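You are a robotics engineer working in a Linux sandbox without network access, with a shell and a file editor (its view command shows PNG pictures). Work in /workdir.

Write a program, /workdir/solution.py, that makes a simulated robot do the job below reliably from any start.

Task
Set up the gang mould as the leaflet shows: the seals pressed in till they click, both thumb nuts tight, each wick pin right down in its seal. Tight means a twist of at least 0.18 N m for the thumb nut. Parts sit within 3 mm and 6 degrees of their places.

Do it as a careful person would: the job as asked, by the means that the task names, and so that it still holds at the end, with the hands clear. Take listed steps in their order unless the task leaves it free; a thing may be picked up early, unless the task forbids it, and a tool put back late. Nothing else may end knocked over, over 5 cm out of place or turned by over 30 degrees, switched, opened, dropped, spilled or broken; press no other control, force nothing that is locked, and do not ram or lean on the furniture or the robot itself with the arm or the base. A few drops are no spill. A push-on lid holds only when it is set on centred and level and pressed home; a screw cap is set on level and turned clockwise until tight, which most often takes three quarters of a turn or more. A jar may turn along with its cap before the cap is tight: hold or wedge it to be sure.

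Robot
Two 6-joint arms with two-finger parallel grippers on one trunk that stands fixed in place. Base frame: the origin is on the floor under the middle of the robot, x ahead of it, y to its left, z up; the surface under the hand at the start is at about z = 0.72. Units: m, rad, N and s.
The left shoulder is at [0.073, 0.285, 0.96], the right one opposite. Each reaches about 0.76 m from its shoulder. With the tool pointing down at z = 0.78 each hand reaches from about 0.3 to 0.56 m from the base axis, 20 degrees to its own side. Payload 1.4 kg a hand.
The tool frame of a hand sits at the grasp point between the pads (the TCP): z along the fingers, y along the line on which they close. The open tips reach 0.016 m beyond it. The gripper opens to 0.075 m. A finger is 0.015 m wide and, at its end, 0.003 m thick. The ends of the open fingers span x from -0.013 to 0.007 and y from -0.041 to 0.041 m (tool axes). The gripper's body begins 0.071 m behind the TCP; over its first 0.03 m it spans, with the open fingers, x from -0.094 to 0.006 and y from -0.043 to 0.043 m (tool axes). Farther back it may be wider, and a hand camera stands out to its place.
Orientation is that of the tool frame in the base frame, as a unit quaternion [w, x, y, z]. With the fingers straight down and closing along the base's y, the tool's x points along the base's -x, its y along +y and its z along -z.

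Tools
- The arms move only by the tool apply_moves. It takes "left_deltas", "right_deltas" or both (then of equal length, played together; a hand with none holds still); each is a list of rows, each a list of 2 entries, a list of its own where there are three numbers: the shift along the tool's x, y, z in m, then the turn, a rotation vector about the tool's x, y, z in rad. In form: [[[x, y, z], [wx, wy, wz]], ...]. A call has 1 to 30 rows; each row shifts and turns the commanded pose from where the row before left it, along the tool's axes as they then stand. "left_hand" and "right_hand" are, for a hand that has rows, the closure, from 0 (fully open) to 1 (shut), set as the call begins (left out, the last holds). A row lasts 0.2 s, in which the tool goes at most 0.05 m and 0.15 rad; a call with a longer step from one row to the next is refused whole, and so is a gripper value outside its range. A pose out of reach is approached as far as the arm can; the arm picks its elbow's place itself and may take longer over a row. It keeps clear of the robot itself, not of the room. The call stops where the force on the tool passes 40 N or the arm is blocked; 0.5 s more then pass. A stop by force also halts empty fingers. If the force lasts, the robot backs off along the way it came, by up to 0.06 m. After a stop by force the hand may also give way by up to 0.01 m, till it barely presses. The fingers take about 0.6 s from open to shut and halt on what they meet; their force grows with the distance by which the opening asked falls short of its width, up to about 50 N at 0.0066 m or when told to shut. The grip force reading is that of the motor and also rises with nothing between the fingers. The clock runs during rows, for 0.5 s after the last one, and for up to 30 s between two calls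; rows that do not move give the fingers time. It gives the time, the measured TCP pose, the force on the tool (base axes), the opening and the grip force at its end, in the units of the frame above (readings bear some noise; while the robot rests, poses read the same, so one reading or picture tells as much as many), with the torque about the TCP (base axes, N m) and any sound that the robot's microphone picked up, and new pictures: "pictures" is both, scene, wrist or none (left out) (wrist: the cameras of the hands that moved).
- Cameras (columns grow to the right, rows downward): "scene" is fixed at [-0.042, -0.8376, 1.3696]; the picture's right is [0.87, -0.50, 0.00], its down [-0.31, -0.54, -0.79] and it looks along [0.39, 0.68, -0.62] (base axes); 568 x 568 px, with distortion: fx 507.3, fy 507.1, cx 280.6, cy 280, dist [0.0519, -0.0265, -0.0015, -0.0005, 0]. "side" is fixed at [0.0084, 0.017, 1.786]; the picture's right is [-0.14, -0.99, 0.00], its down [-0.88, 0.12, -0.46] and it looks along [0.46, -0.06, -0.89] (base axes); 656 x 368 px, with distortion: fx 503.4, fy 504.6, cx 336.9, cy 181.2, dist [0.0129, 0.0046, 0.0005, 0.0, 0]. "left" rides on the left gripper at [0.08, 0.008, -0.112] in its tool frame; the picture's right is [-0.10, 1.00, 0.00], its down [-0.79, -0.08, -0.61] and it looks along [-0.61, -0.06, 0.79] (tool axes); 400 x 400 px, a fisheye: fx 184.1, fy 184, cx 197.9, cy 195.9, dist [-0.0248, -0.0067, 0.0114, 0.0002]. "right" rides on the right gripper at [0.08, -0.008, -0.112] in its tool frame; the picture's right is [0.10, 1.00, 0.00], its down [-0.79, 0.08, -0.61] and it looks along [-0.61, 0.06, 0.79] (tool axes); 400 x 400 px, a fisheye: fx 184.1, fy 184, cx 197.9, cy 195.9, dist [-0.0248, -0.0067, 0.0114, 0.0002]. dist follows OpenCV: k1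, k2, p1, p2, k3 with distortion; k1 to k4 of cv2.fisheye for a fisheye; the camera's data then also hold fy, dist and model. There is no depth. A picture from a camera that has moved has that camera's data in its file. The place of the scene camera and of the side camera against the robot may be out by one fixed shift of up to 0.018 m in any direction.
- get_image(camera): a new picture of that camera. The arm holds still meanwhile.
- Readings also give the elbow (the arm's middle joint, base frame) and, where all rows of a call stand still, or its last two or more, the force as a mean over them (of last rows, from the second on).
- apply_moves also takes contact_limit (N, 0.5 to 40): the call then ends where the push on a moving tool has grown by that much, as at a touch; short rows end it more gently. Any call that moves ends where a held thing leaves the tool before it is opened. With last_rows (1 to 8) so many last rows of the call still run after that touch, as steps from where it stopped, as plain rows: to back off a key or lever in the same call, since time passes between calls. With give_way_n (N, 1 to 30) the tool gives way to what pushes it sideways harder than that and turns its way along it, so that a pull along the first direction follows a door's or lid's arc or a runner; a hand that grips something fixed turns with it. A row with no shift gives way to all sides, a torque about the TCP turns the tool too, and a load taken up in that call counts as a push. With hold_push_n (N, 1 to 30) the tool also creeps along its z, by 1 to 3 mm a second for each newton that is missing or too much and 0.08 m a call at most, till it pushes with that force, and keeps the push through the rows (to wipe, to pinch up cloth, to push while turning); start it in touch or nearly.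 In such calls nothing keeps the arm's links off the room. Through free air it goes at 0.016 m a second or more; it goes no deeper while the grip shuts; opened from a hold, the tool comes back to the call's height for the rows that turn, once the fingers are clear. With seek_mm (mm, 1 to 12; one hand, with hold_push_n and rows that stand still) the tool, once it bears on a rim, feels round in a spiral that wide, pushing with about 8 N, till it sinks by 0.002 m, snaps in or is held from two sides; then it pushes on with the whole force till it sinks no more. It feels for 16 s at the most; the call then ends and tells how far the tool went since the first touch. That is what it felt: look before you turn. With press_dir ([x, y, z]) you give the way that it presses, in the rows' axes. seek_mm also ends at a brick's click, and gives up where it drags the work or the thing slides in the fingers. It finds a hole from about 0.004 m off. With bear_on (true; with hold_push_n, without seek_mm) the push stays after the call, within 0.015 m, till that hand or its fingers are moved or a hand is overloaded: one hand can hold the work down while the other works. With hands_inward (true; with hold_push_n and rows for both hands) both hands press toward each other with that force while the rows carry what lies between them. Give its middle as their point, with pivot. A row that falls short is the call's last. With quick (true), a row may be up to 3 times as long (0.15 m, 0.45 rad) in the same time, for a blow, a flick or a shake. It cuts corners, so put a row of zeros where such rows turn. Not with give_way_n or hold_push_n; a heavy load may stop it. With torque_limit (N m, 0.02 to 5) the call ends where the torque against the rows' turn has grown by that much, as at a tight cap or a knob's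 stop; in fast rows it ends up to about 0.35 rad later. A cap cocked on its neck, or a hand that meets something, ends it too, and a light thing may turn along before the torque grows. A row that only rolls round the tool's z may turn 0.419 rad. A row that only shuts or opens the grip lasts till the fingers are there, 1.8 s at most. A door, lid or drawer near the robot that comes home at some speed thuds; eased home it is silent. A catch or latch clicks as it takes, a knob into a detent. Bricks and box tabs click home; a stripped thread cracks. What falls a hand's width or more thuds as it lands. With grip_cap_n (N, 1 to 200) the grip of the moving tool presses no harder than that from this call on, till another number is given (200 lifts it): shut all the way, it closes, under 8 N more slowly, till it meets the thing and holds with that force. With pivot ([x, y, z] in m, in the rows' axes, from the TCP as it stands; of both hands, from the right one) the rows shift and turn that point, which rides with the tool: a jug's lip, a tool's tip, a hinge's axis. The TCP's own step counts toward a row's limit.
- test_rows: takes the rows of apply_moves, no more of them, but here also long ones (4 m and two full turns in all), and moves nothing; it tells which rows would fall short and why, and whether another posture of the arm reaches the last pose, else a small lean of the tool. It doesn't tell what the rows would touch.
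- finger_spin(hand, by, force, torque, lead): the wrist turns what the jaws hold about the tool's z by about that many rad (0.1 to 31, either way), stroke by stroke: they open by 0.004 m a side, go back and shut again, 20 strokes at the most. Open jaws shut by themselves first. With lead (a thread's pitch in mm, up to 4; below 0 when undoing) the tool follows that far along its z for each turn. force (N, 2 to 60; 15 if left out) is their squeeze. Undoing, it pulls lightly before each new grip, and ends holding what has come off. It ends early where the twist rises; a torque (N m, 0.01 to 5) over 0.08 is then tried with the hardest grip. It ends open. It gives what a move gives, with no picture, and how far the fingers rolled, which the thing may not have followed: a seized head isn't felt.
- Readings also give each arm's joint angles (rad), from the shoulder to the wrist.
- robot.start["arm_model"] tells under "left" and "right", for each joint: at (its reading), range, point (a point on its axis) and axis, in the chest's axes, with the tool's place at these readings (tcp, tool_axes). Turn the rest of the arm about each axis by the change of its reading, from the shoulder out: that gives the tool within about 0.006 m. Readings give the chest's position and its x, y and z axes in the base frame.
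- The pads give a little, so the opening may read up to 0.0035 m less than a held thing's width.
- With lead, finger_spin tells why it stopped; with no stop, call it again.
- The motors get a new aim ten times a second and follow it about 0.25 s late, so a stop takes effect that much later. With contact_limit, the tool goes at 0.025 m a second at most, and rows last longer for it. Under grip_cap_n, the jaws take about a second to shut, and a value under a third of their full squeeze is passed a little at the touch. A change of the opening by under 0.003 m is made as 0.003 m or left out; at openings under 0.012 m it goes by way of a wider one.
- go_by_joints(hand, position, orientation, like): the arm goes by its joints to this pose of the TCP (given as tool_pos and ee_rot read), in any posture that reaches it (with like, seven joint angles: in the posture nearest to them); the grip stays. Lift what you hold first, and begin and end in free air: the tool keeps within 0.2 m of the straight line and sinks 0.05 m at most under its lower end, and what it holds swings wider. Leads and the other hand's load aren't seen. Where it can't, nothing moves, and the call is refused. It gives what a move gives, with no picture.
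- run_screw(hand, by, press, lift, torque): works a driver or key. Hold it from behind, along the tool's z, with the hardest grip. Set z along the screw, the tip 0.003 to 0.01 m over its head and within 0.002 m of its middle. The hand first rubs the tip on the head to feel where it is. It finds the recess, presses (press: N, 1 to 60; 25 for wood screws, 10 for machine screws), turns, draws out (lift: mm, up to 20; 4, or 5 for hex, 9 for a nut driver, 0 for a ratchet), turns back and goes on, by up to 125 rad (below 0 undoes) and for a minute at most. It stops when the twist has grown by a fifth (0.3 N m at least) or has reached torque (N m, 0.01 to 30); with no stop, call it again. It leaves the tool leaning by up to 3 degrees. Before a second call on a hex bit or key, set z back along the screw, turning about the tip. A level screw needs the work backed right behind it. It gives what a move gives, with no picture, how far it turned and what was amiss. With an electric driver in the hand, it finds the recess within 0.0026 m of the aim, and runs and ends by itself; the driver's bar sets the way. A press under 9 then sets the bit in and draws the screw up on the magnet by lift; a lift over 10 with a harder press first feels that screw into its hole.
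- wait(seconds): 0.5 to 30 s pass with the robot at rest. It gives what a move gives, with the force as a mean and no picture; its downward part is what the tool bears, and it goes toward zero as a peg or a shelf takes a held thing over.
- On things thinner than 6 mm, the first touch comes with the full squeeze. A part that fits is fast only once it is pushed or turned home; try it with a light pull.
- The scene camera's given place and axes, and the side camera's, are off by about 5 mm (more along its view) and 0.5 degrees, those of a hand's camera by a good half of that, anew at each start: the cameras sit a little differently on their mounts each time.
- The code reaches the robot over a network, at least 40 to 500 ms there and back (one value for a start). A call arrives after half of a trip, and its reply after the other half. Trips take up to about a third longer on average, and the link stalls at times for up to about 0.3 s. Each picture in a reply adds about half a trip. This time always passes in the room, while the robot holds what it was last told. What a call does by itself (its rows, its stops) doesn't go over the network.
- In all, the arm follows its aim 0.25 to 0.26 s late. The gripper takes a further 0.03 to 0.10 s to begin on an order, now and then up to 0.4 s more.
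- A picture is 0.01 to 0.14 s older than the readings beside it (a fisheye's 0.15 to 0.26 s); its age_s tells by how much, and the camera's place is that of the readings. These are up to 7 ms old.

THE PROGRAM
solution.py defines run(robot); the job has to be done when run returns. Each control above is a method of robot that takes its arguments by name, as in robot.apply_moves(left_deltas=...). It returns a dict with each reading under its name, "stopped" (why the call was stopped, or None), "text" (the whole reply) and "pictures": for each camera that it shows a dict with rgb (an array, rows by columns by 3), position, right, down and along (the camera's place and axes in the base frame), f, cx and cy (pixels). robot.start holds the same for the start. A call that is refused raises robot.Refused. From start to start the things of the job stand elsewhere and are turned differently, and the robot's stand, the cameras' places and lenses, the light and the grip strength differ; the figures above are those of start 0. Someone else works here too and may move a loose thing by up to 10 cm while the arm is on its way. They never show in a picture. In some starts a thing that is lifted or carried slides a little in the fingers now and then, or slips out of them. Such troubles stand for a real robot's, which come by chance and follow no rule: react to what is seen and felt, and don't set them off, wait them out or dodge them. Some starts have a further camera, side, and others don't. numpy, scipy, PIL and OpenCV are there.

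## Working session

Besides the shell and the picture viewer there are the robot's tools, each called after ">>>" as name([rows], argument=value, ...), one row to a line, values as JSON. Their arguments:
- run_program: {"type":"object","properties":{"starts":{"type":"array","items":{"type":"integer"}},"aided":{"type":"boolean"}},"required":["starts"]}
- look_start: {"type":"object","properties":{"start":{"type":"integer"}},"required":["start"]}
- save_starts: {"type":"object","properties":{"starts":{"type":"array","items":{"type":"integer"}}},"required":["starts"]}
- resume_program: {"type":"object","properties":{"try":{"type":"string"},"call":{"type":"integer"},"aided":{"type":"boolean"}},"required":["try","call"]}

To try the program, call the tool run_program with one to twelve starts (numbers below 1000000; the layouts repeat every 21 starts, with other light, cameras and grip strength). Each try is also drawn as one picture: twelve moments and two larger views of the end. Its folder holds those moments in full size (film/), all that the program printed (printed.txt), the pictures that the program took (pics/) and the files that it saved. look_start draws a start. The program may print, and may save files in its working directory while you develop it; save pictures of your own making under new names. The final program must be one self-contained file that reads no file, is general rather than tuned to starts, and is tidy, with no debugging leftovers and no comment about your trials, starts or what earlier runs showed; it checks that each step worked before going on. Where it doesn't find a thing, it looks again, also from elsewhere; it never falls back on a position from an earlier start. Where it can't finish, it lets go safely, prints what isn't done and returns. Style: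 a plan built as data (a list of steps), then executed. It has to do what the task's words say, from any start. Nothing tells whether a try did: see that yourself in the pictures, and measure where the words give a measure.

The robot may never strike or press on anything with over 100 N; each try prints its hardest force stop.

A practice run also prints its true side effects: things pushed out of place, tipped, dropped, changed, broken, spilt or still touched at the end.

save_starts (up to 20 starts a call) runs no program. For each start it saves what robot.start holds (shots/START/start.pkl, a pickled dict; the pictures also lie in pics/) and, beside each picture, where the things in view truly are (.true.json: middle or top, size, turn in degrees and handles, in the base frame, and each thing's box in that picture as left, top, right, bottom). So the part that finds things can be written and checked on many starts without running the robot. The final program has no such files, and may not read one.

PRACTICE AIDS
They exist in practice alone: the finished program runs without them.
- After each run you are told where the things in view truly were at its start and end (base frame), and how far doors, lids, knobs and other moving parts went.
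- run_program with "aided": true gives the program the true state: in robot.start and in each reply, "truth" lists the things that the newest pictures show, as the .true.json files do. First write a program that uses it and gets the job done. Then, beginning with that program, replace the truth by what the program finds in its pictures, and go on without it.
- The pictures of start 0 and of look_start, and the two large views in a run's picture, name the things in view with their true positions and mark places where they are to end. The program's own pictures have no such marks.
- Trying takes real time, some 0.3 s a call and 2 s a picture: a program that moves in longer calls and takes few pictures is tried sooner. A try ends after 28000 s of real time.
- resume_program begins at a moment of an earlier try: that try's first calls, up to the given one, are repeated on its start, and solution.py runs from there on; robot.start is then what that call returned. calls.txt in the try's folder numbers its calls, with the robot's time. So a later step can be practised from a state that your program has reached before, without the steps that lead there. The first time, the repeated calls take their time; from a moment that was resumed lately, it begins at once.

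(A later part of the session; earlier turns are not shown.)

```bash
cd /workdir && grep -v 'settle\|^   look' runs/016_start9/notes.txt | cut -c1-260 | head -150; ls runs/016_start9/ck
```

```text
resumed /workdir/runs/015_start9/ck/0429_855.00_tight.pkl 855.0
twist 20 [0.09, -0.08, 0.32] [0.1, -24.0, 38.0, -12.4, 8.0, -40.1]
twist 30 [-0.04, -0.09, 0.23] [2.9, -14.6, 23.0, 1.2, 11.2, -45.3]
   ! 12 stopped in row 6 (right hand): the held thing left the tool; the commanded pose is now the measured one
the right arm stopped: stopped in row 6 (right hand): the held thing left the tool; the commanded pose is now the measured one
twist 40 [-0.04, -0.02, 0.01] [18.6, -8.5, 20.2, 18.3, 56.1, -10.7]
twist 200 [-0.11, 0.09, 0.4] [-6.6, -0.9, 9.3, -1.1, 0.2, -38.2]
move cap left [0.44, 15.0, -80.0, -28.03] [263.6, -74.8, 720.0] True
   locate cap 74 0.97 [-0.5, -1.6, -1.0]
   locate cap 74 0.95 [-0.0, -0.6, 0.2]
   gripped 44.6 16.3
   hold 51 [0.96] [0.4, 0.1, -0.8, -1.8, -2.9, 0.5] 44.6
   hold 50 [0.68] [0.3, -0.1, -0.1, 0.1, 12.0, -0.1] 44.6
   steer [-5.9, -3.2, 10.6] [12.3, 0.6]
   hold 51 [0.73] [-0.0, 0.1, -0.1, -1.0, -1.7, 0.3] 44.6
   steer [0.4, 0.6, 1.1] [1.3, -0.7]
   at [-0.6, -0.8, -6.7] [-2.5, 2.1] [-1.5, 1.5, -0.3] 44.6
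   at [-1.0, -1.1, -8.8] [-1.4, -2.4] [-0.6, 2.6, 1.6] 44.6
   at [-1.0, -1.1, 1.2] [-1.4, -2.4] [-0.6, 2.6, 1.6] 44.6
   press 5 0.0 21.0 56.5 [-0.23, 0.16, 1.0]
   at [-1.1, -1.0, 0.6] [-3.0, -0.1] [2.0, -0.1, 5.3] 44.6
   press 10 0.0 41.7 113.1 [-0.23, 0.16, 1.0]
   at [-0.8, 0.4, -0.1] [-3.2, -1.8] [-5.9, 3.7, 8.1] 44.6
   press 15 0.0 62.1 169.6 [-0.23, 0.16, 1.0]
   at [-0.6, 0.7, -0.7] [-5.6, -3.4] [4.3, -2.1, 15.0] 44.5
[([0.474, 0.046, 0.846], 0)]
  seen [0.3, -0.7, 1.4, -2.1, -1.2, 0.0] 0.72
== ck 474 t 938.9 cap
move cap right [0.59, 20.0, -20.0, 51.97] [417.5, -481.9, 720.0] True
   locate cap 74 0.95 [-2.5, -1.5, -1.1]
   locate cap 74 0.93 [0.3, 0.1, 0.1]
   gripped 44.6 16.1
   hold 51 [0.86] [0.1, -0.0, -0.1, 3.6, 10.1, -1.3] 44.6
   hold 51 [0.63] [0.1, 0.1, -0.0, 0.0, -0.9, 0.0] 44.6
   steer [-0.2, 1.3, 14.0] [-0.6, -9.9]
   hold 51 [0.67] [-0.0, -0.0, -0.1, 0.2, -0.1, -0.1] 44.6
   steer [0.5, -0.1, 2.6] [1.4, -3.8]
   at [-0.1, 2.0, -1.0] [0.5, -10.8] [0.0, -1.8, 0.3] 44.6
   at [-1.4, 1.3, -8.6] [7.4, -7.1] [2.5, 2.0, 1.9] 44.6
   at [-1.4, 1.3, 1.4] [7.4, -7.1] [2.5, 2.0, 1.9] 44.6
   press 5 0.0 24.0 66.9 [-0.27, -0.2, 1.0]
   at [-2.1, 1.8, 0.6] [9.9, -7.7] [0.9, -0.8, 3.7] 44.6
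   press 10 0.0 47.7 133.7 [-0.27, -0.2, 1.0]
   at [-2.4, 1.4, -0.4] [15.7, -5.3] [-2.6, -2.4, 8.2] 44.6
   press 15 0.0 70.9 200.6 [-0.27, -0.2, 1.0]
   at [-2.3, 1.0, -1.2] [13.3, -6.0] [-0.5, 0.2, 15.2] 44.6
[([0.474, 0.046, 0.846], 0), ([0.474, -0.007, 0.846], 0)]
  seen [0.7, 0.7, 1.3, 5.2, 3.8, 0.0] 0.66
== ck 503 t 996.2 cap
move cap right [0.67, 10.0, -90.0, 61.97] [497.7, -397.1, 720.0] True
   locate cap 74 0.93 [-1.1, -2.6, -1.3]
   locate cap 74 0.86 [0.0, -0.3, -0.3]
   gripped 43.9 16.0
   hold 50 [0.94] [1.0, 0.1, 0.4, 2.1, -14.1, -0.3] 43.9
   hold 51 [0.75] [0.3, 0.1, -0.5, 0.2, 2.9, -0.0] 43.9
   steer [-1.5, 1.4, 15.1] [-0.0, -5.0]
   hold 50 [0.78] [-0.2, -0.1, 0.2, 0.5, -3.4, -0.1] 43.9
   steer [-0.3, 1.9, -0.1] [-3.6, -5.4]
   hold 50 [0.76] [-0.0, 0.0, 0.0, 0.0, 0.0, 0.0] 43.9
   steer [-0.4, 0.8, 0.0] [3.5, -3.4]
   at [0.9, 2.3, -2.4] [0.0, -5.4] [-1.3, -0.5, 0.5] 43.9
   at [-0.7, 1.5, -8.8] [10.9, -8.1] [-1.4, -2.0, -0.5] 43.7
   at [-0.7, 1.5, 1.2] [10.9, -8.1] [-1.4, -2.0, -0.5] 43.7
   press 5 0.0 17.7 38.1 [-0.14, -0.04, 1.0]
   at [-0.7, 2.3, 0.4] [13.6, -8.8] [-7.1, -4.6, 1.6] 43.7
   press 10 0.0 35.4 76.2 [-0.14, -0.04, 1.0]
   at [-0.9, 2.4, -0.1] [17.5, -11.1] [2.0, 0.8, 8.6] 43.7
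   press 15 0.0 53.1 114.4 [-0.14, -0.04, 1.0]
   at [-1.8, 2.7, -1.0] [20.0, -11.7] [3.5, 0.8, 15.0] 43.7
[([0.474, -0.061, 0.846], 0), ([0.474, 0.046, 0.846], 0), ([0.474, -0.007, 0.846], 0)]
  seen [0.6, -0.4, -0.5, 4.3, -3.1, -0.0] 0.62
== ck 535 t 1061.7 cap
move pin right [1.37, 35.0, 0.0, 41.97] [565.7, -264.7, 724.0] True
   locate pin 104 0.65 [-2.3, -0.3, -0.1]
   locate pin 104 0.67 [-2.0, -0.3, 0.3]
   gripped 11.8 29.2
   hold 86 [0.66] [-0.3, -0.3, -0.1, 3.6, 2.5, -2.5] 11.8
   hold 86 [0.87] [-0.0, 0.2, 0.0, 1.9, 1.4, -1.3] 11.8
   steer [-1.8, 0.6, 17.4] [-0.1, -16.8]
   hold 86 [0.87] [0.1, 0.1, -0.2, 0.5, 8.5, -0.4] 11.8
   steer [-2.0, -0.8, -1.7] [8.1, 7.8]
   hold 86 [0.88] [0.0, -0.0, -0.0, -0.0, 4.3, 0.0] 11.8
   steer [-1.7, 0.5, -2.1] [4.4, 1.6]
   at [-1.5, -0.3, -8.7] [10.3, -3.6] [5.6, 5.9, 4.3] 11.8
   at [-13.3, -6.0, -18.3] [46.8, 15.7] [-1.0, -0.8, 0.7] 11.8
   at [-9.3, 1.0, 52.0] [29.9, -4.8] [0.0, 1.9, 1.2] 11.8
   at [-8.9, 3.5, 17.1] [22.8, -14.3] [-0.7, 0.5, 0.6] 11.8
   at [-8.1, 5.1, 14.8] [19.4, -17.6] [-0.9, -0.4, 5.3] 11.8
   at [-6.2, 7.2, 13.9] [9.3, -26.2] [-7.5, -4.1, 4.2] 11.8
   press 5 0.0 36.0 109.1 [-0.5, -0.43, 1.0]
   at [-8.2, 8.4, 14.5] [12.0, -27.9] [3.3, 2.2, 5.0] 11.8
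   press 10 0.0 70.9 218.3 [-0.5, -0.43, 1.0]
   at [-10.0, 8.5, 13.3] [15.4, -26.0] [4.3, 2.8, 10.4] 11.8
   press 15 0.4 80.9 217.4 [-0.5, -0.43, 1.0]
   at [-8.6, 9.2, 12.1] [12.2, -29.9] [-0.3, 0.5, 15.6] 11.8
[([0.466, 0.045, 0.808], 8)]
  seen [-0.2, 0.0, -0.9, -10.0, -7.7, -0.0] 0.31
== ck 575 t 1138.3 pin
move pin right [1.03, 30.0, 0.0, 31.97] [567.3, -310.3, 724.0] True
   locate pin 104 0.82 [-2.4, -1.3, -0.3]
   locate pin 104 0.76 [-0.6, 0.4, 0.1]
   gripped 11.8 25.2
   hold 86 [0.87] [0.1, -0.4, -0.2, 7.3, 0.8, -4.2] 11.8
   hold 86 [0.91] [0.2, 0.1, -0.4, -0.9, 4.2, 0.5] 11.8
   steer [-2.4, -0.0, 13.8] [11.6, -13.2]
   hold 86 [0.79] [0.2, 0.0, -0.3, -1.4, 9.7, 0.8] 11.8
   steer [-2.5, -1.6, -2.4] [13.3, 6.8]
   hold 86 [0.91] [-0.1, -0.0, 0.0, -1.9, 6.9, 1.2] 11.8
   steer [-0.5, 0.5, -0.2] [4.6, 1.2]
   at [-2.5, 1.6, -8.2] [14.0, -1.5] [3.4, 3.8, 1.4] 11.8
   at [-13.0, -3.0, -14.5] [46.0, 12.9] [-3.8, -3.4, -3.0] 11.8
   at [-11.2, 1.6, 51.2] [33.9, -3.7] [2.9, 2.5, 2.3] 11.8
   at [-10.4, 3.1, 17.4] [27.3, -10.2] [-0.6, 0.1, 1.3] 11.8
   at [-9.5, 5.6, 12.9] [19.2, -13.4] [4.7, 3.8, 4.9] 11.8
   at [-8.3, 4.2, 11.1] [16.5, -11.6] [-4.0, -0.6, 5.2] 11.8
   press 5 0.0 30.3 93.8 [-0.45, -0.29, 1.0]
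   at [-11.0, 3.1, 10.0] [28.7, -10.9] [-6.9, -4.8, 2.0] 11.8
   press 10 0.0 59.7 187.5 [-0.45, -0.29, 1.0]
   at [-12.0, 2.2, 9.0] [31.5, -6.9] [0.1, 1.7, 6.5] 11.8
   press 15 0.4 69.4 188.7 [-0.45, -0.29, 1.0]
   at [-11.7, 2.5, 7.5] [31.5, -6.9] [-1.6, 0.0, 11.3] 11.8
[([0.466, 0.045, 0.808], 8), ([0.466, -0.01, 0.808], 7)]
  seen [0.3, 0.5, -0.0, -6.7, 9.2, -0.0] 0.38
== ck 610 t 1205.4 pin
move pin right [0.71, 25.0, -10.0, 31.97] [570.0, -354.7, 724.0] True
   locate pin 102 0.57 [-4.9, -2.2, -0.6]
   locate pin 104 0.53 [-0.5, 0.4, -0.8]
   gripped 12.0 28.9
   hold 88 [0.81] [-0.3, -0.4, 0.2, 7.3, 1.6, -3.5] 12.0
   hold 88 [0.94] [-0.2, -0.1, 0.1, -1.8, 1.6, 0.8] 12.0
   steer [-0.1, 1.0, 7.7] [13.5, -7.1]
   hold 88 [0.9] [0.0, 0.0, 0.1, -1.4, 6.2, 0.7] 12.0
   steer [-1.8, 0.3, -0.3] [9.0, -0.1]
   hold 88 [0.92] [0.0, 0.0, -0.0, -0.3, 7.5, 0.1] 12.0
   steer [-0.6, 0.4, -2.2] [6.7, 0.9]
   at [0.1, 1.6, -8.9] [9.8, -2.6] [3.4, 2.0, 1.2] 12.0
   at [-8.3, 0.4, -16.2] [36.4, 1.4] [-3.3, -1.4, -1.8] 12.0
   at [-3.0, 3.3, 49.7] [15.8, -9.0] [2.5, 0.9, 1.5] 12.0
   at [-2.5, 3.9, 17.6] [6.2, -12.2] [0.2, 1.0, 0.6] 12.0
   at [6.7, 10.8, 15.3] [-18.3, -29.3] [1.4, -0.4, 4.8] 12.0
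   at [11.0, 13.0, 15.1] [-33.2, -37.2] [0.2, -0.3, 4.0] 12.0
   press 5 0.0 27.8 87.4 [-0.42, -0.24, 1.0]
   at [10.1, 13.3, 14.9] [-26.5, -39.3] [-3.0, -2.4, 1.8] 12.0
   press 10 0.0 55.0 174.9 [-0.42, -0.24, 1.0]
   at [8.7, 13.8, 14.2] [-24.7, -38.3] [0.9, 0.7, 9.6] 12.0
   press 15 0.2 72.8 219.9 [-0.42, -0.24, 1.0]
   at [9.9, 12.4, 13.1] [-26.6, -39.3] [-4.6, -3.6, 11.1] 12.0
[([0.466, 0.046, 0.808], 8), ([0.466, -0.01, 0.808], 8), ([0.481, -0.055, 0.823], 3)]
  seen [0.1, -0.3, 0.1, -1.5, 2.7, 0.0] 0.42
== ck 646 t 1273.8 pin
0474_938.90_cap.pkl
0503_996.20_cap.pkl
0535_1061.70_cap.pkl
0575_1138.30_pin.pkl
0610_1205.40_pin.pkl
0646_1273.80_pin.pkl
0682_1341.30_cap.pkl
```

View /workdir/runs/016_start9/film.png

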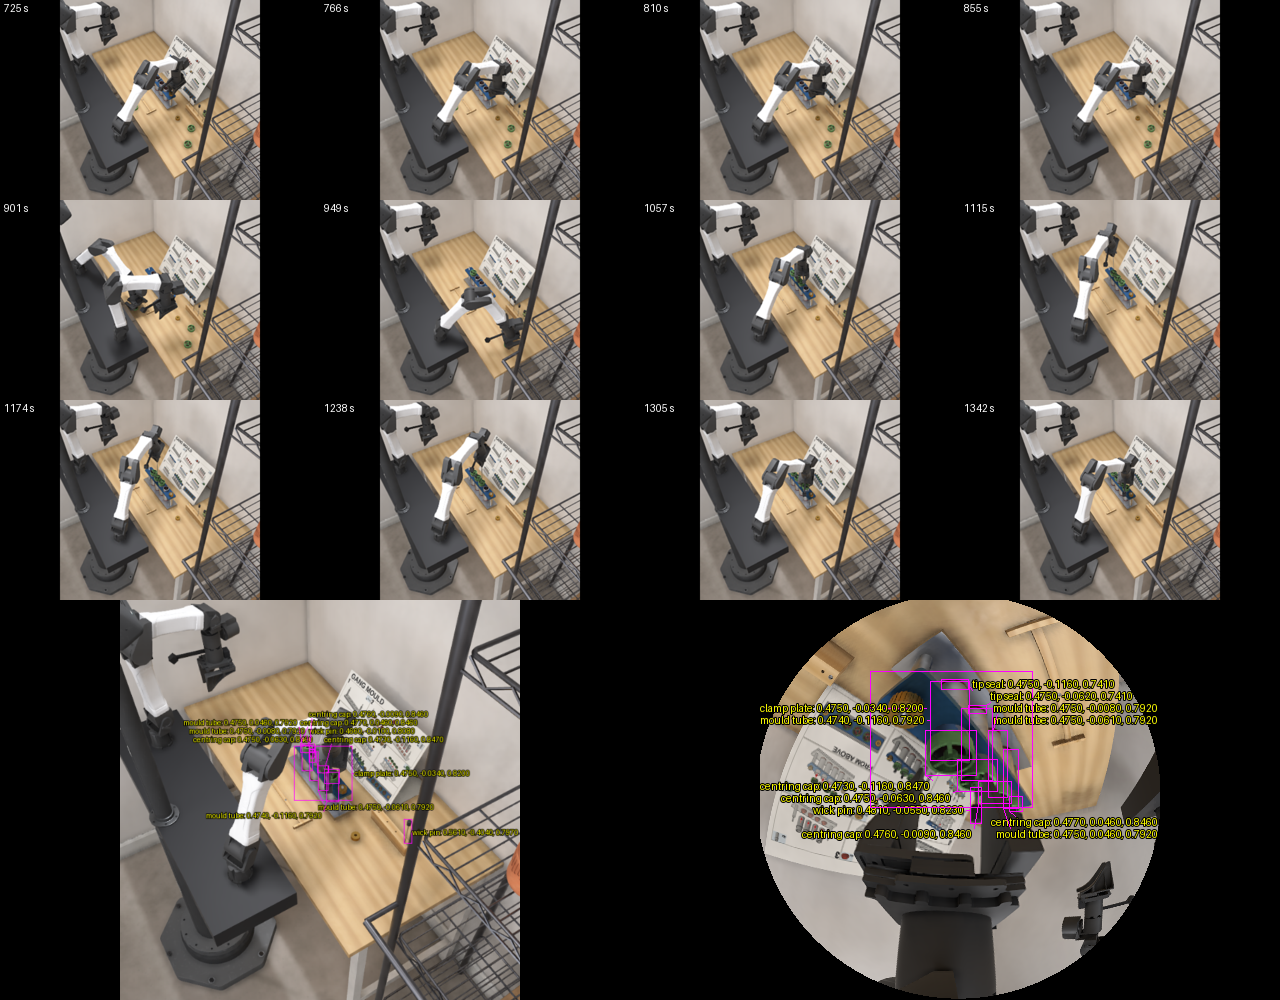

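```bash
cd /workdir && cat s/a_geometry.py s/b_shapes.py s/c_vision.py
```

```text
"""Sets up the gang mould: seals, tubes, clamp plate, thumb nuts, caps and wick pins.

Each hand first calibrates its camera against its own fingers, and its arm against the plate and the base.
Every part is then found in pictures, picked up, measured in the hand, steered into its place and checked.
Poses are 4x4 matrices in the base frame; units are m, rad and N.
"""
from dataclasses import dataclass, field
from itertools import product

import cv2
import numpy as np
from scipy.ndimage import gaussian_filter1d
from scipy.spatial.transform import Rotation

# ---------------------------------------------------------------- geometry

X, Y, Z = np.eye(3)
MM = 0.001
DEG = np.pi / 180
TABLE = 0.72


class Trouble(Exception):
    """An action did not work out; the text says how."""


def turn(axis, angle):
    """Rotation about axis 0, 1 or 2, for one angle or an array of them."""
    angle = np.asarray(angle, float)
    T = np.broadcast_to(np.eye(4), angle.shape + (4, 4)).copy()
    i, j = (axis + 1) % 3, (axis + 2) % 3
    T[..., i, i] = T[..., j, j] = np.cos(angle)
    T[..., j, i] = np.sin(angle)
    T[..., i, j] = -np.sin(angle)
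    return T


def shift(vector):
    vector = np.asarray(vector, float)
    T = np.broadcast_to(np.eye(4), vector.shape[:-1] + (4, 4)).copy()
    T[..., :3, 3] = vector
    return T


def rigid(six):
    """The pose that a shift and a rotation vector stand for."""
    six = np.array(six, float)
    T = shift(six[..., :3])
    T[..., :3, :3] = Rotation.from_rotvec(six[..., 3:]).as_matrix()
    return T


def six_of(T):
    return np.concatenate([T[..., :3, 3], Rotation.from_matrix(T[..., :3, :3]).as_rotvec()], -1)


inv = np.linalg.inv


def norm(vectors):
    return np.linalg.norm(vectors, axis=-1)


def place_of(T):
    return T[..., :3, 3]


def carry(T, points):
    """Points of a frame, seen from outside it; T may be a stack of poses."""
    points = np.asarray(points, float)
    if points.ndim == 1:
        return T[..., :3, :3] @ points + place_of(T)
    return points @ np.swapaxes(T[..., :3, :3], -1, -2) + place_of(T)[..., None, :]


def standing(x, y, z=TABLE, yaw=0.0):
    return shift(np.stack(np.broadcast_arrays(x, y, z), -1)) @ turn(2, yaw)


def yaw_of(T):
    return np.arctan2(T[..., 1, 0], T[..., 0, 0])


def tilt_of(T):
    return np.arccos(np.clip(T[..., 2, 2], -1, 1))


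def spread(xy, z, tilt, yaw):
    """Covariance of a pose from its standard deviations."""
    return np.diag(np.square([xy, xy, z, tilt, tilt, yaw]))


# ---------------------------------------------------------------- the arm's kinematics

SHOULDER = {"left": np.array([0.06, 0.3, 0.96]), "right": np.array([0.06, -0.3, 0.96])}
UPPER_ARM, FOREARM, FOREARM_BEND = 0.264, np.hypot(0.245, 0.06), np.arctan2(0.06, 0.245)
LINKS = shift([[0, 0, 0], [0.02, 0, 0], [0, 0, UPPER_ARM], [0.245, 0, 0.06], [0, 0, -0.074], [0, 0, 0]])
JOINT_AXES = (2, 1, 1, 1, 0, 2)
JOINT_ZEROS = np.array([0, 0, 1, 1, 0, 0]) * np.pi / 2
JOINT_LIMITS = np.array([[-2.0, -1.536, 0.035, -1.536, -1.536, -2.059], [2.0, 2.059, 3.054, 1.536, 1.536, 2.059]])
JOINT_STIFFNESS = np.array([80, 80, 80, 10, 10, 10.0])
FINGERS_DOWN = turn(1, np.pi)
FLANGE_TO_TOOL = FINGERS_DOWN @ shift([0.044, 0, 0.1663])


def leaning(yaw, pitch):
    """Tool orientation: the fingers point `pitch` off the vertical toward `yaw` and close on a level line."""
    return turn(2, yaw) @ turn(1, -np.asarray(pitch)) @ FINGERS_DOWN


def joint_frames(side, q):
    """The frames of the six joints, then the tool's."""
    T, frames = shift(SHOULDER[side]), []
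    for j in range(6):
        T = T @ LINKS[j] @ turn(JOINT_AXES[j], q[..., j] - JOINT_ZEROS[j])
        frames.append(T)
    return frames + [T @ FLANGE_TO_TOOL]


def forward(side, q):
    return joint_frames(side, q)[-1]


def inverse(side, T):
    """Joint angles for tool poses; NaN where a pose is too far away."""
    flange = T @ inv(FLANGE_TO_TOOL)
    wrist = place_of(flange) - SHOULDER[side]
    azimuth = np.arctan2(wrist[..., 1], wrist[..., 0])
    local = turn(2, -azimuth) @ flange
    pitch = np.arctan2(-local[..., 0, 2], local[..., 2, 2])
    roll = np.arcsin(np.clip(-local[..., 1, 2], -1, 1))
    spin = np.arctan2(local[..., 1, 0], local[..., 1, 1])
    out = norm(wrist[..., :2]) - 0.074 * np.sin(pitch) - 0.02
    up = wrist[..., 2] + 0.074 * np.cos(pitch)
    cosine = (out ** 2 + up ** 2 - UPPER_ARM ** 2 - FOREARM ** 2) / (2 * UPPER_ARM * FOREARM)
    bend = np.arccos(np.where(abs(cosine) < 1, cosine, np.nan))
    lift = np.arctan2(out, up) - np.arctan2(FOREARM * np.sin(bend), UPPER_ARM + FOREARM * np.cos(bend))
    elbow = bend + FOREARM_BEND
    return np.stack([azimuth, lift, elbow, np.pi - lift - elbow - pitch, roll, spin], -1)


def joint_room(q):
    """How far the joints are from their limits and from a stretched elbow; negative if out of reach."""
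    room = np.minimum(q - JOINT_LIMITS[0], JOINT_LIMITS[1] - q).min(-1)
    return np.nan_to_num(np.minimum(room, (q[..., 2] - FOREARM_BEND - 0.2) / 2), nan=-1.0)


def levers(side, q, point):
    """Motion of a point that rides on the tool (three rows) and the tool's turn (three rows) per joint."""
    frames = joint_frames(side, q)
    axes = np.stack([frames[j][..., :3, JOINT_AXES[j]] for j in range(6)], -2)
    pivots = np.stack([place_of(frame) for frame in frames[:6]], -2)
    return np.swapaxes(np.concatenate([np.cross(axes, point[..., None, :] - pivots), axes], -1), -1, -2)


# ---------------------------------------------------------------- shapes of the parts and of the hand

PLAIN = np.zeros(3)  # an edge with any change of colour; the others name the colour that lies inside it
BLUISH = np.array([-1, 0, 1]) / np.sqrt(2)
REDDISH = np.array([1, -2, 0]) / np.sqrt(5)
GREENISH = np.array([-1, 1, 0]) / np.sqrt(2)
BRASSY = np.array([0, 0, -1])
DARK = -np.ones(3) / np.sqrt(3)
ANY, FAR, NEAR = 0, -1, 1  # an edge counts from all sides, or only on the side away from or toward the camera


def edge_rows(points, tangents, outwards, tint, side):
    columns = [points, tangents, outwards, tint, [side]]
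    return np.hstack([np.broadcast_to(c, (len(points), np.shape(c)[-1])) for c in columns])


def rim(radius, z, tint, side=ANY, y=0.0, count=32):
    """A level circle; with a negative radius it is the rim of a hole."""
    angles = (np.arange(count) + 0.5) * 2 * np.pi / count
    out = np.stack([np.cos(angles), np.sin(angles), 0 * angles], 1)
    return edge_rows([0, y, z] + abs(radius) * out, np.cross(Z, out), np.sign(radius) * out, tint, side)


def stroke(a, b, outward, tint, side=ANY, step=0.005):
    a, b = np.array(a, float), np.array(b, float)
    count = max(2, round(norm(b - a) / step))
    points = a + (np.arange(count)[:, None] + 0.5) / count * (b - a)
    return edge_rows(points, (b - a) / norm(b - a), outward, tint, side)


def border(hx, hy, z, tint, side=ANY, corner=0.006):
    """A level rectangle without its corners."""
    return np.vstack([stroke([s * hx, corner - hy, z], [s * hx, hy - corner, z], s * X, tint, side) for s in (-1, 1)]
                     + [stroke([corner - hx, s * hy, z], [hx - corner, s * hy, z], s * Y, tint, side, 0.003)
                        for s in (-1, 1)])


def drum(radius, z0, z1, y=0.0):
    return [0, y, 0, 0, radius, z0, z1]


def block(hx, hy, z0, z1, x=0.0, y=0.0):
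    return [x, y, hx, hy, 0, z0, z1]


class Shape:
    """A rigid thing in its own frame, whose origin is the middle of its foot.

    `solids` (drums and blocks) give its bulk. `edges` and `flanks` (radius, z0, z1, y, tint of a round wall)
    give what a camera sees of it.
    """

    def __init__(self, solids, edges=(), flanks=()):
        self.solids = np.array(solids, float).reshape(-1, 7)
        self.edges = np.vstack([np.zeros((0, 13)), *edges])
        self.flanks = list(flanks)

    def distance(self, points):
        """Signed distance of points from the bulk."""
        p, s = points[..., None, :], self.solids
        dx, dy = abs(p[..., 0] - s[:, 0]) - s[:, 2], abs(p[..., 1] - s[:, 1]) - s[:, 3]
        out = np.hypot(np.maximum(dx, 0), np.maximum(dy, 0)) + np.minimum(np.maximum(dx, dy), 0) - s[:, 4]
        up = np.maximum(s[:, 5] - p[..., 2], p[..., 2] - s[:, 6])
        return (np.hypot(np.maximum(out, 0), np.maximum(up, 0)) + np.minimum(np.maximum(out, up), 0)).min(-1)

    def hides(self, eye, points, margin=0.0):
        """Which of the points lie behind the bulk."""
        s, ray = self.solids, (points - eye)[:, None] + 1e-9
        reach = s[:, 2:4] + s[:, 4:5]
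        low, high = np.c_[s[:, :2] - reach, s[:, 5]] - margin, np.c_[s[:, :2] + reach, s[:, 6]] + margin
        a, b = (low - eye) / ray, (high - eye) / ray
        first, last = np.maximum(np.minimum(a, b).max(-1), 0), np.minimum(np.maximum(a, b).min(-1), 1)
        axis, flat = s[:, :2] - eye[:2], ray[..., :2]
        nearest = np.clip((axis * flat).sum(-1) / (flat ** 2).sum(-1), first, last)
        return ((first < last) & ((s[:, 4] == 0) | (norm(nearest[..., None] * flat - axis) < s[:, 4] + margin))).any(1)

    def outline(self, eye):
        """The edges that can be seen from a point."""
        facing = ((eye - self.edges[:, :3]) * self.edges[:, 6:9]).sum(1)
        rows = [self.edges[facing * self.edges[:, 12] >= 0]]
        for radius, z0, z1, y, tint in self.flanks:
            dx, dy = eye[0], eye[1] - y
            if np.hypot(dx, dy) > 1.2 * radius:
                for angle in np.arctan2(dy, dx) + np.array([-1, 1]) * np.arccos(radius / np.hypot(dx, dy)):
                    out = np.array([np.cos(angle), np.sin(angle), 0])
                    rows.append(stroke([0, y, z0] + radius * out, [0, y, z1] + radius * out, out, tint, step=0.003))
        rows = np.vstack(rows)
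        return rows[~self.hides(eye, rows[:, :3], -0.3 * MM)]


POCKETS = (np.arange(4) - 1.5) * 0.054
POSTS = np.array([-0.14, 0.14])
BASE_TOP, POST_TOP, STUD_TOP = 0.016, 0.0965, 0.1335
PLATE_REST = TABLE + 0.012

BASE = Shape([block(0.04, 0.16, 0, BASE_TOP)] + [drum(0.01, 0, POST_TOP, y) for y in POSTS]
             + [drum(0.004, POST_TOP, STUD_TOP, y) for y in POSTS],
             [border(0.0402, 0.1599, BASE_TOP, BLUISH)]
             + [rim(-0.0199, BASE_TOP, PLAIN, y=y, count=24) for y in POCKETS])
PLATE = Shape([block(0.028, 0.158, 0, 0.008)],
              [border(0.0278, 0.1578, 0.008, BLUISH, FAR)]
              + [rim(-0.0195, 0.008, BLUISH, FAR, y, 24) for y in POCKETS]
              + [rim(-0.0041, 0.008, BLUISH, FAR, y, 8) for y in POSTS])
SEAL = Shape([drum(0.019, 0, 0.007), drum(0.0156, 0.007, 0.015), drum(0.013, 0.015, 0.0166)],
             [rim(0.019, 0, REDDISH, NEAR), rim(0.019, 0.007, REDDISH, FAR), rim(0.0141, 0.0166, REDDISH, FAR),
              rim(0.0156, 0.00704, PLAIN, NEAR)],
             [(0.019, 0, 0.007, 0, REDDISH), (0.0156, 0.009, 0.015, 0, REDDISH)])
TUBE = Shape([drum(0.019, 0, 0.102), drum(0.0228, 0.073, 0.076), drum(0.017, 0.102, 0.104)],
             [rim(-0.0157, 0.104, -DARK), rim(0.019, 0.102, PLAIN, NEAR), rim(0.02275, 0.076, PLAIN),
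              rim(0.019, 0.0761, PLAIN, NEAR), rim(0.019, 0, PLAIN, NEAR)],
             [(0.019, 0.078, 0.101, 0, PLAIN), (0.019, 0.002, 0.07, 0, PLAIN)])
CAP = Shape([drum(0.023, 0, 0.0156), drum(0.0065, 0.0156, 0.019)],
            [rim(0.023, 0, GREENISH, NEAR), rim(0.023, 0.0156, GREENISH, FAR), rim(-0.0195, 0.0156, PLAIN)],
            [(0.023, 0, 0.0156, 0, GREENISH)])
NUT = Shape([drum(0.0146, 0.0075, 0.0204), drum(0.0081, 0, 0.0075)],
            [rim(0.0146, 0.0075, BRASSY, NEAR), rim(0.0146, 0.0204, PLAIN), rim(-0.004, 0.0204, -DARK, count=12),
             rim(0.0081, 0, PLAIN, NEAR, count=16)],
            [(0.0146, 0.0075, 0.0204, 0, BRASSY), (0.0081, 0, 0.0075, 0, PLAIN)])
PIN = Shape([drum(0.006, 0.1295, 0.146), drum(0.0015, 0, 0.1295)],
            [rim(0.006, 0.1295, DARK, NEAR, count=12), rim(0.006, 0.146, DARK, FAR, count=12)],
            [(0.006, 0.1295, 0.146, 0, DARK), (0.0017, 0.003, 0.126, 0, PLAIN)])
RACK = Shape([block(0.014, 0.09, 0, 0.04)])
TRUNK = Shape([block(0.16, 0.42, 0.76, 0.86)])
RACK_HOLES = (np.arange(4) - 1.5) * 0.046
LEAFLET_LEAN = turn(1, 30 * DEG)
LEAFLET = Shape([block(0.1, 0.214, 0, 0.297, x=0.1)],
                [stroke(-0.2126 * Y, 0.2126 * Y, -Z, BLUISH, step=0.01)]
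                + [stroke(s * 0.2126 * Y, s * 0.2126 * Y + 0.09 * Z, s * Y, BLUISH) for s in (-1, 1)])

# A finger from its tip to its root: z, thickness and front edge, in the tool frame.
FINGER = MM * np.array([[16, 2.4, -4], [14, 2.6, -5.5], [7, 3.9, -11.5], [0, 5.1, -17.2], [-7, 6.2, -22.1],
                        [-14, 7.7, -26.5], [-22, 11, -31.6], [-34, 15.9, -39.5], [-46, 20.8, -66], [-56, 24, -92],
                        [-71, 24, -94]])
TIP = np.array([0.003, 0, 0.012])  # the middle of the finger tips' round ends, in the tool frame
FINGER_BACK = 0.0064
CAMERA_MOUNT = {
    side: np.array([[0.0976 * s, -0.78694, -0.60926, 0.0801], [0.99522, 0.0773 * s, 0.05965 * s, y],
                    [0, -0.61217, 0.79072, z], [0, 0, 0, 1]])
    for side, s, y, z in (("left", -1, 0.0086, -0.1117), ("right", 1, -0.0069, -0.112))}


def finger_shape(opening):
    """The dark outline of both fingers as the hand's own camera sees it."""
    edges = []
    for s in (-1, 1):
        outer = [[FINGER_BACK - 0.0087 * z, s * (opening / 2 + thick), z] for z, thick, _ in FINGER[1:9]]
        inner = [[x * MM, s * opening / 2, z * MM]
                 for x, z in ((-6.84, 12), (-14.32, 4), (-21.47, -6), (-28.93, -18), (-38.14, -32))]
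        for line, outward in ((outer, s * Y), (inner, -s * Y)):
            edges += [stroke(a, b, outward, DARK, step=0.0025) for a, b in zip(line, line[1:])]
    return Shape([], edges)


def hand_pieces(opening):
    """Corner points of convex pieces that make up the hand."""
    pieces = [np.array(list(product((-0.094, 0.012), (-0.05, 0.05), (-0.069, -0.101)))),
              np.array(list(product((-0.075, -0.012), (-0.033, 0.033), (-0.101, -0.22))))]
    for s, upper in product((-1, 1), range(1, len(FINGER))):
        pieces.append(np.array([[x, s * (opening / 2 + y), z] for z, thick, front in FINGER[upper - 1:upper + 1]
                                for x in (front, FINGER_BACK) for y in (0, thick)]))
    return pieces


def hand_balls(opening):
    """Balls (x, y, z, radius) that fill the hand, with some margin on all but the fingers."""
    balls = [[x, s * (opening / 2 + thick / 2), z - 0.001, thick / 2] for s in (-1, 1) for z, thick, front in FINGER[1:-1]
             for x in np.linspace(front + thick / 2, FINGER_BACK - thick / 2, 4)]
    balls += [[x, y, -0.086, 0.022] for x in (-0.079, -0.044, -0.008) for y in (-0.033, 0, 0.033)]
    balls += [[-0.044, 0, z, 0.038] for z in (-0.125, -0.165, -0.205, -0.24)] + [[-0.09, 0, -0.175, 0.04]]
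    balls += [[0.015, 0, -0.12, 0.02], [0.05, 0, -0.125, 0.02], [0.088, 0, -0.118, 0.027]]
    return np.array(balls)


# ---------------------------------------------------------------- pictures


class View:
    """A picture of a hand camera, with the arm's joints at that moment and the camera's pose."""

    def __init__(self, picture, side, q, opening):
        self.rgb = np.asarray(picture["rgb"], np.uint8)
        self.focal = np.array([picture["f"], picture["fy"]])
        self.centre = np.array([picture["cx"], picture["cy"]])
        self.bend = np.r_[np.array(picture["dist"])[::-1], 1]
        self.side, self.q, self.opening = side, q, opening
        self.pose = forward(side, q) @ CAMERA_MOUNT[side]
        self.clear = np.zeros(self.rgb.shape[:2], np.uint8)
        half = len(self.clear) // 2
        cv2.circle(self.clear, (half, half), half - 6, 1, -1)

    def mask_hand(self, mount):
        """Marks the pixels that the hand itself covers."""
        hand = np.zeros_like(self.clear)
        for corners in hand_pieces(self.opening):
            mix = np.linspace(0, 1, 5)[:, None, None, None]
            points = (mix * corners[:, None] + (1 - mix) * corners).reshape(-1, 3)
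            pixels = self.lens(carry(inv(mount), points))
            cv2.fillConvexPoly(hand, cv2.convexHull(np.round(pixels).astype(np.int32)), 1)
        self.clear[cv2.dilate(hand, np.ones((5, 5), np.uint8)) > 0] = 0

    def lens(self, points):
        off_axis = np.hypot(points[..., 0], points[..., 1]) + 1e-12
        angle = np.minimum(np.arctan2(off_axis, points[..., 2]), 1.7)
        scale = angle * np.polyval(self.bend, angle ** 2) / off_axis
        return points[..., :2] * scale[..., None] * self.focal + self.centre

    def project(self, points):
        return self.lens((points - self.eye) @ self.pose[:3, :3])

    @property
    def eye(self):
        return place_of(self.pose)

    def shows(self, pixels):
        column, row = np.moveaxis(np.clip(np.round(pixels).astype(int), 0, len(self.clear) - 1), -1, 0)
        return self.clear[row, column] > 0

    def sample(self, pixels):
        """Colours at a two-dimensional array of pixel positions."""
        return cv2.remap(self.rgb.astype(np.float32), pixels.astype(np.float32), None, cv2.INTER_CUBIC,
                         borderMode=cv2.BORDER_REPLICATE)


@dataclass
class Match:
    """A fitted pose, its covariance, the number of edge points in view and the share of them that fit."""
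    pose: np.ndarray
    covariance: np.ndarray
    count: int
    support: float


def edge_offsets(view, pixels, normals, tints, scale):
    """How far along its normal each edge point finds its edge in the picture, and how strong that edge is."""
    steps = np.arange(-max(4, 2.5 * scale), max(4, 2.5 * scale) + 0.1, 0.5)
    across = pixels[:, None] + steps[:, None] * normals[:, None]
    along = (normals[:, ::-1] * [-1, 1])[:, None]
    colours = sum(view.sample(across + k * along) for k in (-1, 0, 1)) / 3
    slope = -2 * gaussian_filter1d(colours, 1.2, axis=1, order=1)
    response = np.where(tints.any(1)[:, None], np.einsum("nsc,nc->ns", slope, tints), norm(slope))
    before, here, after = response[:, :-2], response[:, 1:-1], response[:, 2:]
    peaks = np.where((here > before) & (here >= after) & (here > 2), here, 0)
    best = np.arange(len(peaks)), np.argmax(np.sqrt(peaks) * np.exp(-(steps[1:-1] / scale) ** 2 / 2), 1)
    curve = np.minimum(before[best] - 2 * here[best] + after[best], -1e-6)
    offsets = steps[1:-1][best[1]] + 0.25 * (before[best] - after[best]) / curve
    return np.where(peaks[best] > 0, offsets, 9.0), peaks[best]


def visible_edges(view, shape, pose, blockers):
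    """Points, tangents, outward directions and tints of the edges that a view should show."""
    rows = shape.outline(carry(inv(pose), view.eye))
    points = carry(pose, rows[:, :3])
    keep = view.shows(view.project(points))
    for other, where in blockers:
        back = inv(where)
        keep &= ~other.hides(carry(back, view.eye), carry(back, points), 1.5 * MM)
    return points[keep], rows[keep, 3:6] @ pose[:3, :3].T, rows[keep, 6:9] @ pose[:3, :3].T, rows[keep, 9:12]


def fit(views, things, covariance, scales, frame=None, blockers=()):
    """Moves (shape, pose) pairs as one body till their edges lie on those of the views.

    The covariance tells how far they may move, in `frame` (by default that of the first). `scales` are
    the widths in pixels of the successive searches. Returns where that frame went.
    """
    frame = things[0][1] if frame is None else frame
    stiffness, six = inv(covariance), np.zeros(6)
    for scale in scales:
        moved = frame @ rigid(six)
        slopes, offsets, strengths = [np.zeros((0, 6))], [np.zeros(0)], [np.zeros(0)]
        for view, (shape, pose) in product(views, things):
            others = [blocker for blocker in blockers if blocker[1] is not pose]
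            points, tangents, outwards, tints = visible_edges(view, shape, moved @ inv(frame) @ pose, others)
            if not len(points):
                continue
            pixels = view.project(points)
            flow = np.stack([view.project(points + 1e-5 * axis) - pixels for axis in (X, Y, Z)], -1) / 1e-5
            normals = np.einsum("nij,nj->ni", flow, tangents)[:, ::-1] * [-1, 1]
            normals *= (np.sign(np.einsum("ni,nij,nj->n", normals, flow, outwards)) / (norm(normals) + 1e-9))[:, None]
            offset, strength = edge_offsets(view, pixels, normals, tints, scale)
            pull = np.einsum("ni,nij->nj", normals, flow) @ frame[:3, :3]
            slopes.append(np.hstack([pull, np.cross((points - place_of(moved)) @ frame[:3, :3], pull)]))
            offsets.append(offset)
            strengths.append(strength)
        slopes, offsets, strengths = map(np.concatenate, (slopes, offsets, strengths))
        step = np.zeros(6)
        for _ in range(5):
            misfit = (offsets - slopes @ step) / (0.5 * scale)
            weighted = slopes.T * strengths / (strengths + 6) / (1 + misfit ** 2) ** 2 / (0.5 * scale) ** 2
            step = np.linalg.solve(weighted @ slopes + stiffness, weighted @ offsets - stiffness @ six)
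        six = six + step
    fitting = (strengths > 3) & (abs(offsets - slopes @ step) < 0.7)
    return Match(frame @ rigid(six), inv(weighted @ slopes + stiffness), len(fitting),
                 fitting.sum() / max(len(fitting), 1))


def contrast(views, shape, poses, reach=3 * MM, most=120):
    """For each trial pose, how well the shape's tinted edges show in the views, from -1 to 1."""
    total, count = np.zeros(len(poses)), np.full(len(poses), 10.0)
    for view in views:
        rows = shape.outline(carry(inv(poses[len(poses) // 2]), view.eye))
        rows = rows[rows[:, 9:12].any(1)]
        rows = rows[::len(rows) // most + 1]
        inside, outside = (view.project(carry(poses, rows[:, :3] + s * reach * rows[:, 6:9])) for s in (-1, 1))
        seen = view.shows(inside) & view.shows(outside)
        total += (np.tanh(((view.sample(inside) - view.sample(outside)) * rows[:, 9:12]).sum(-1) / 20) * seen).sum(1)
        count += seen.sum(1)
    return total / count
```

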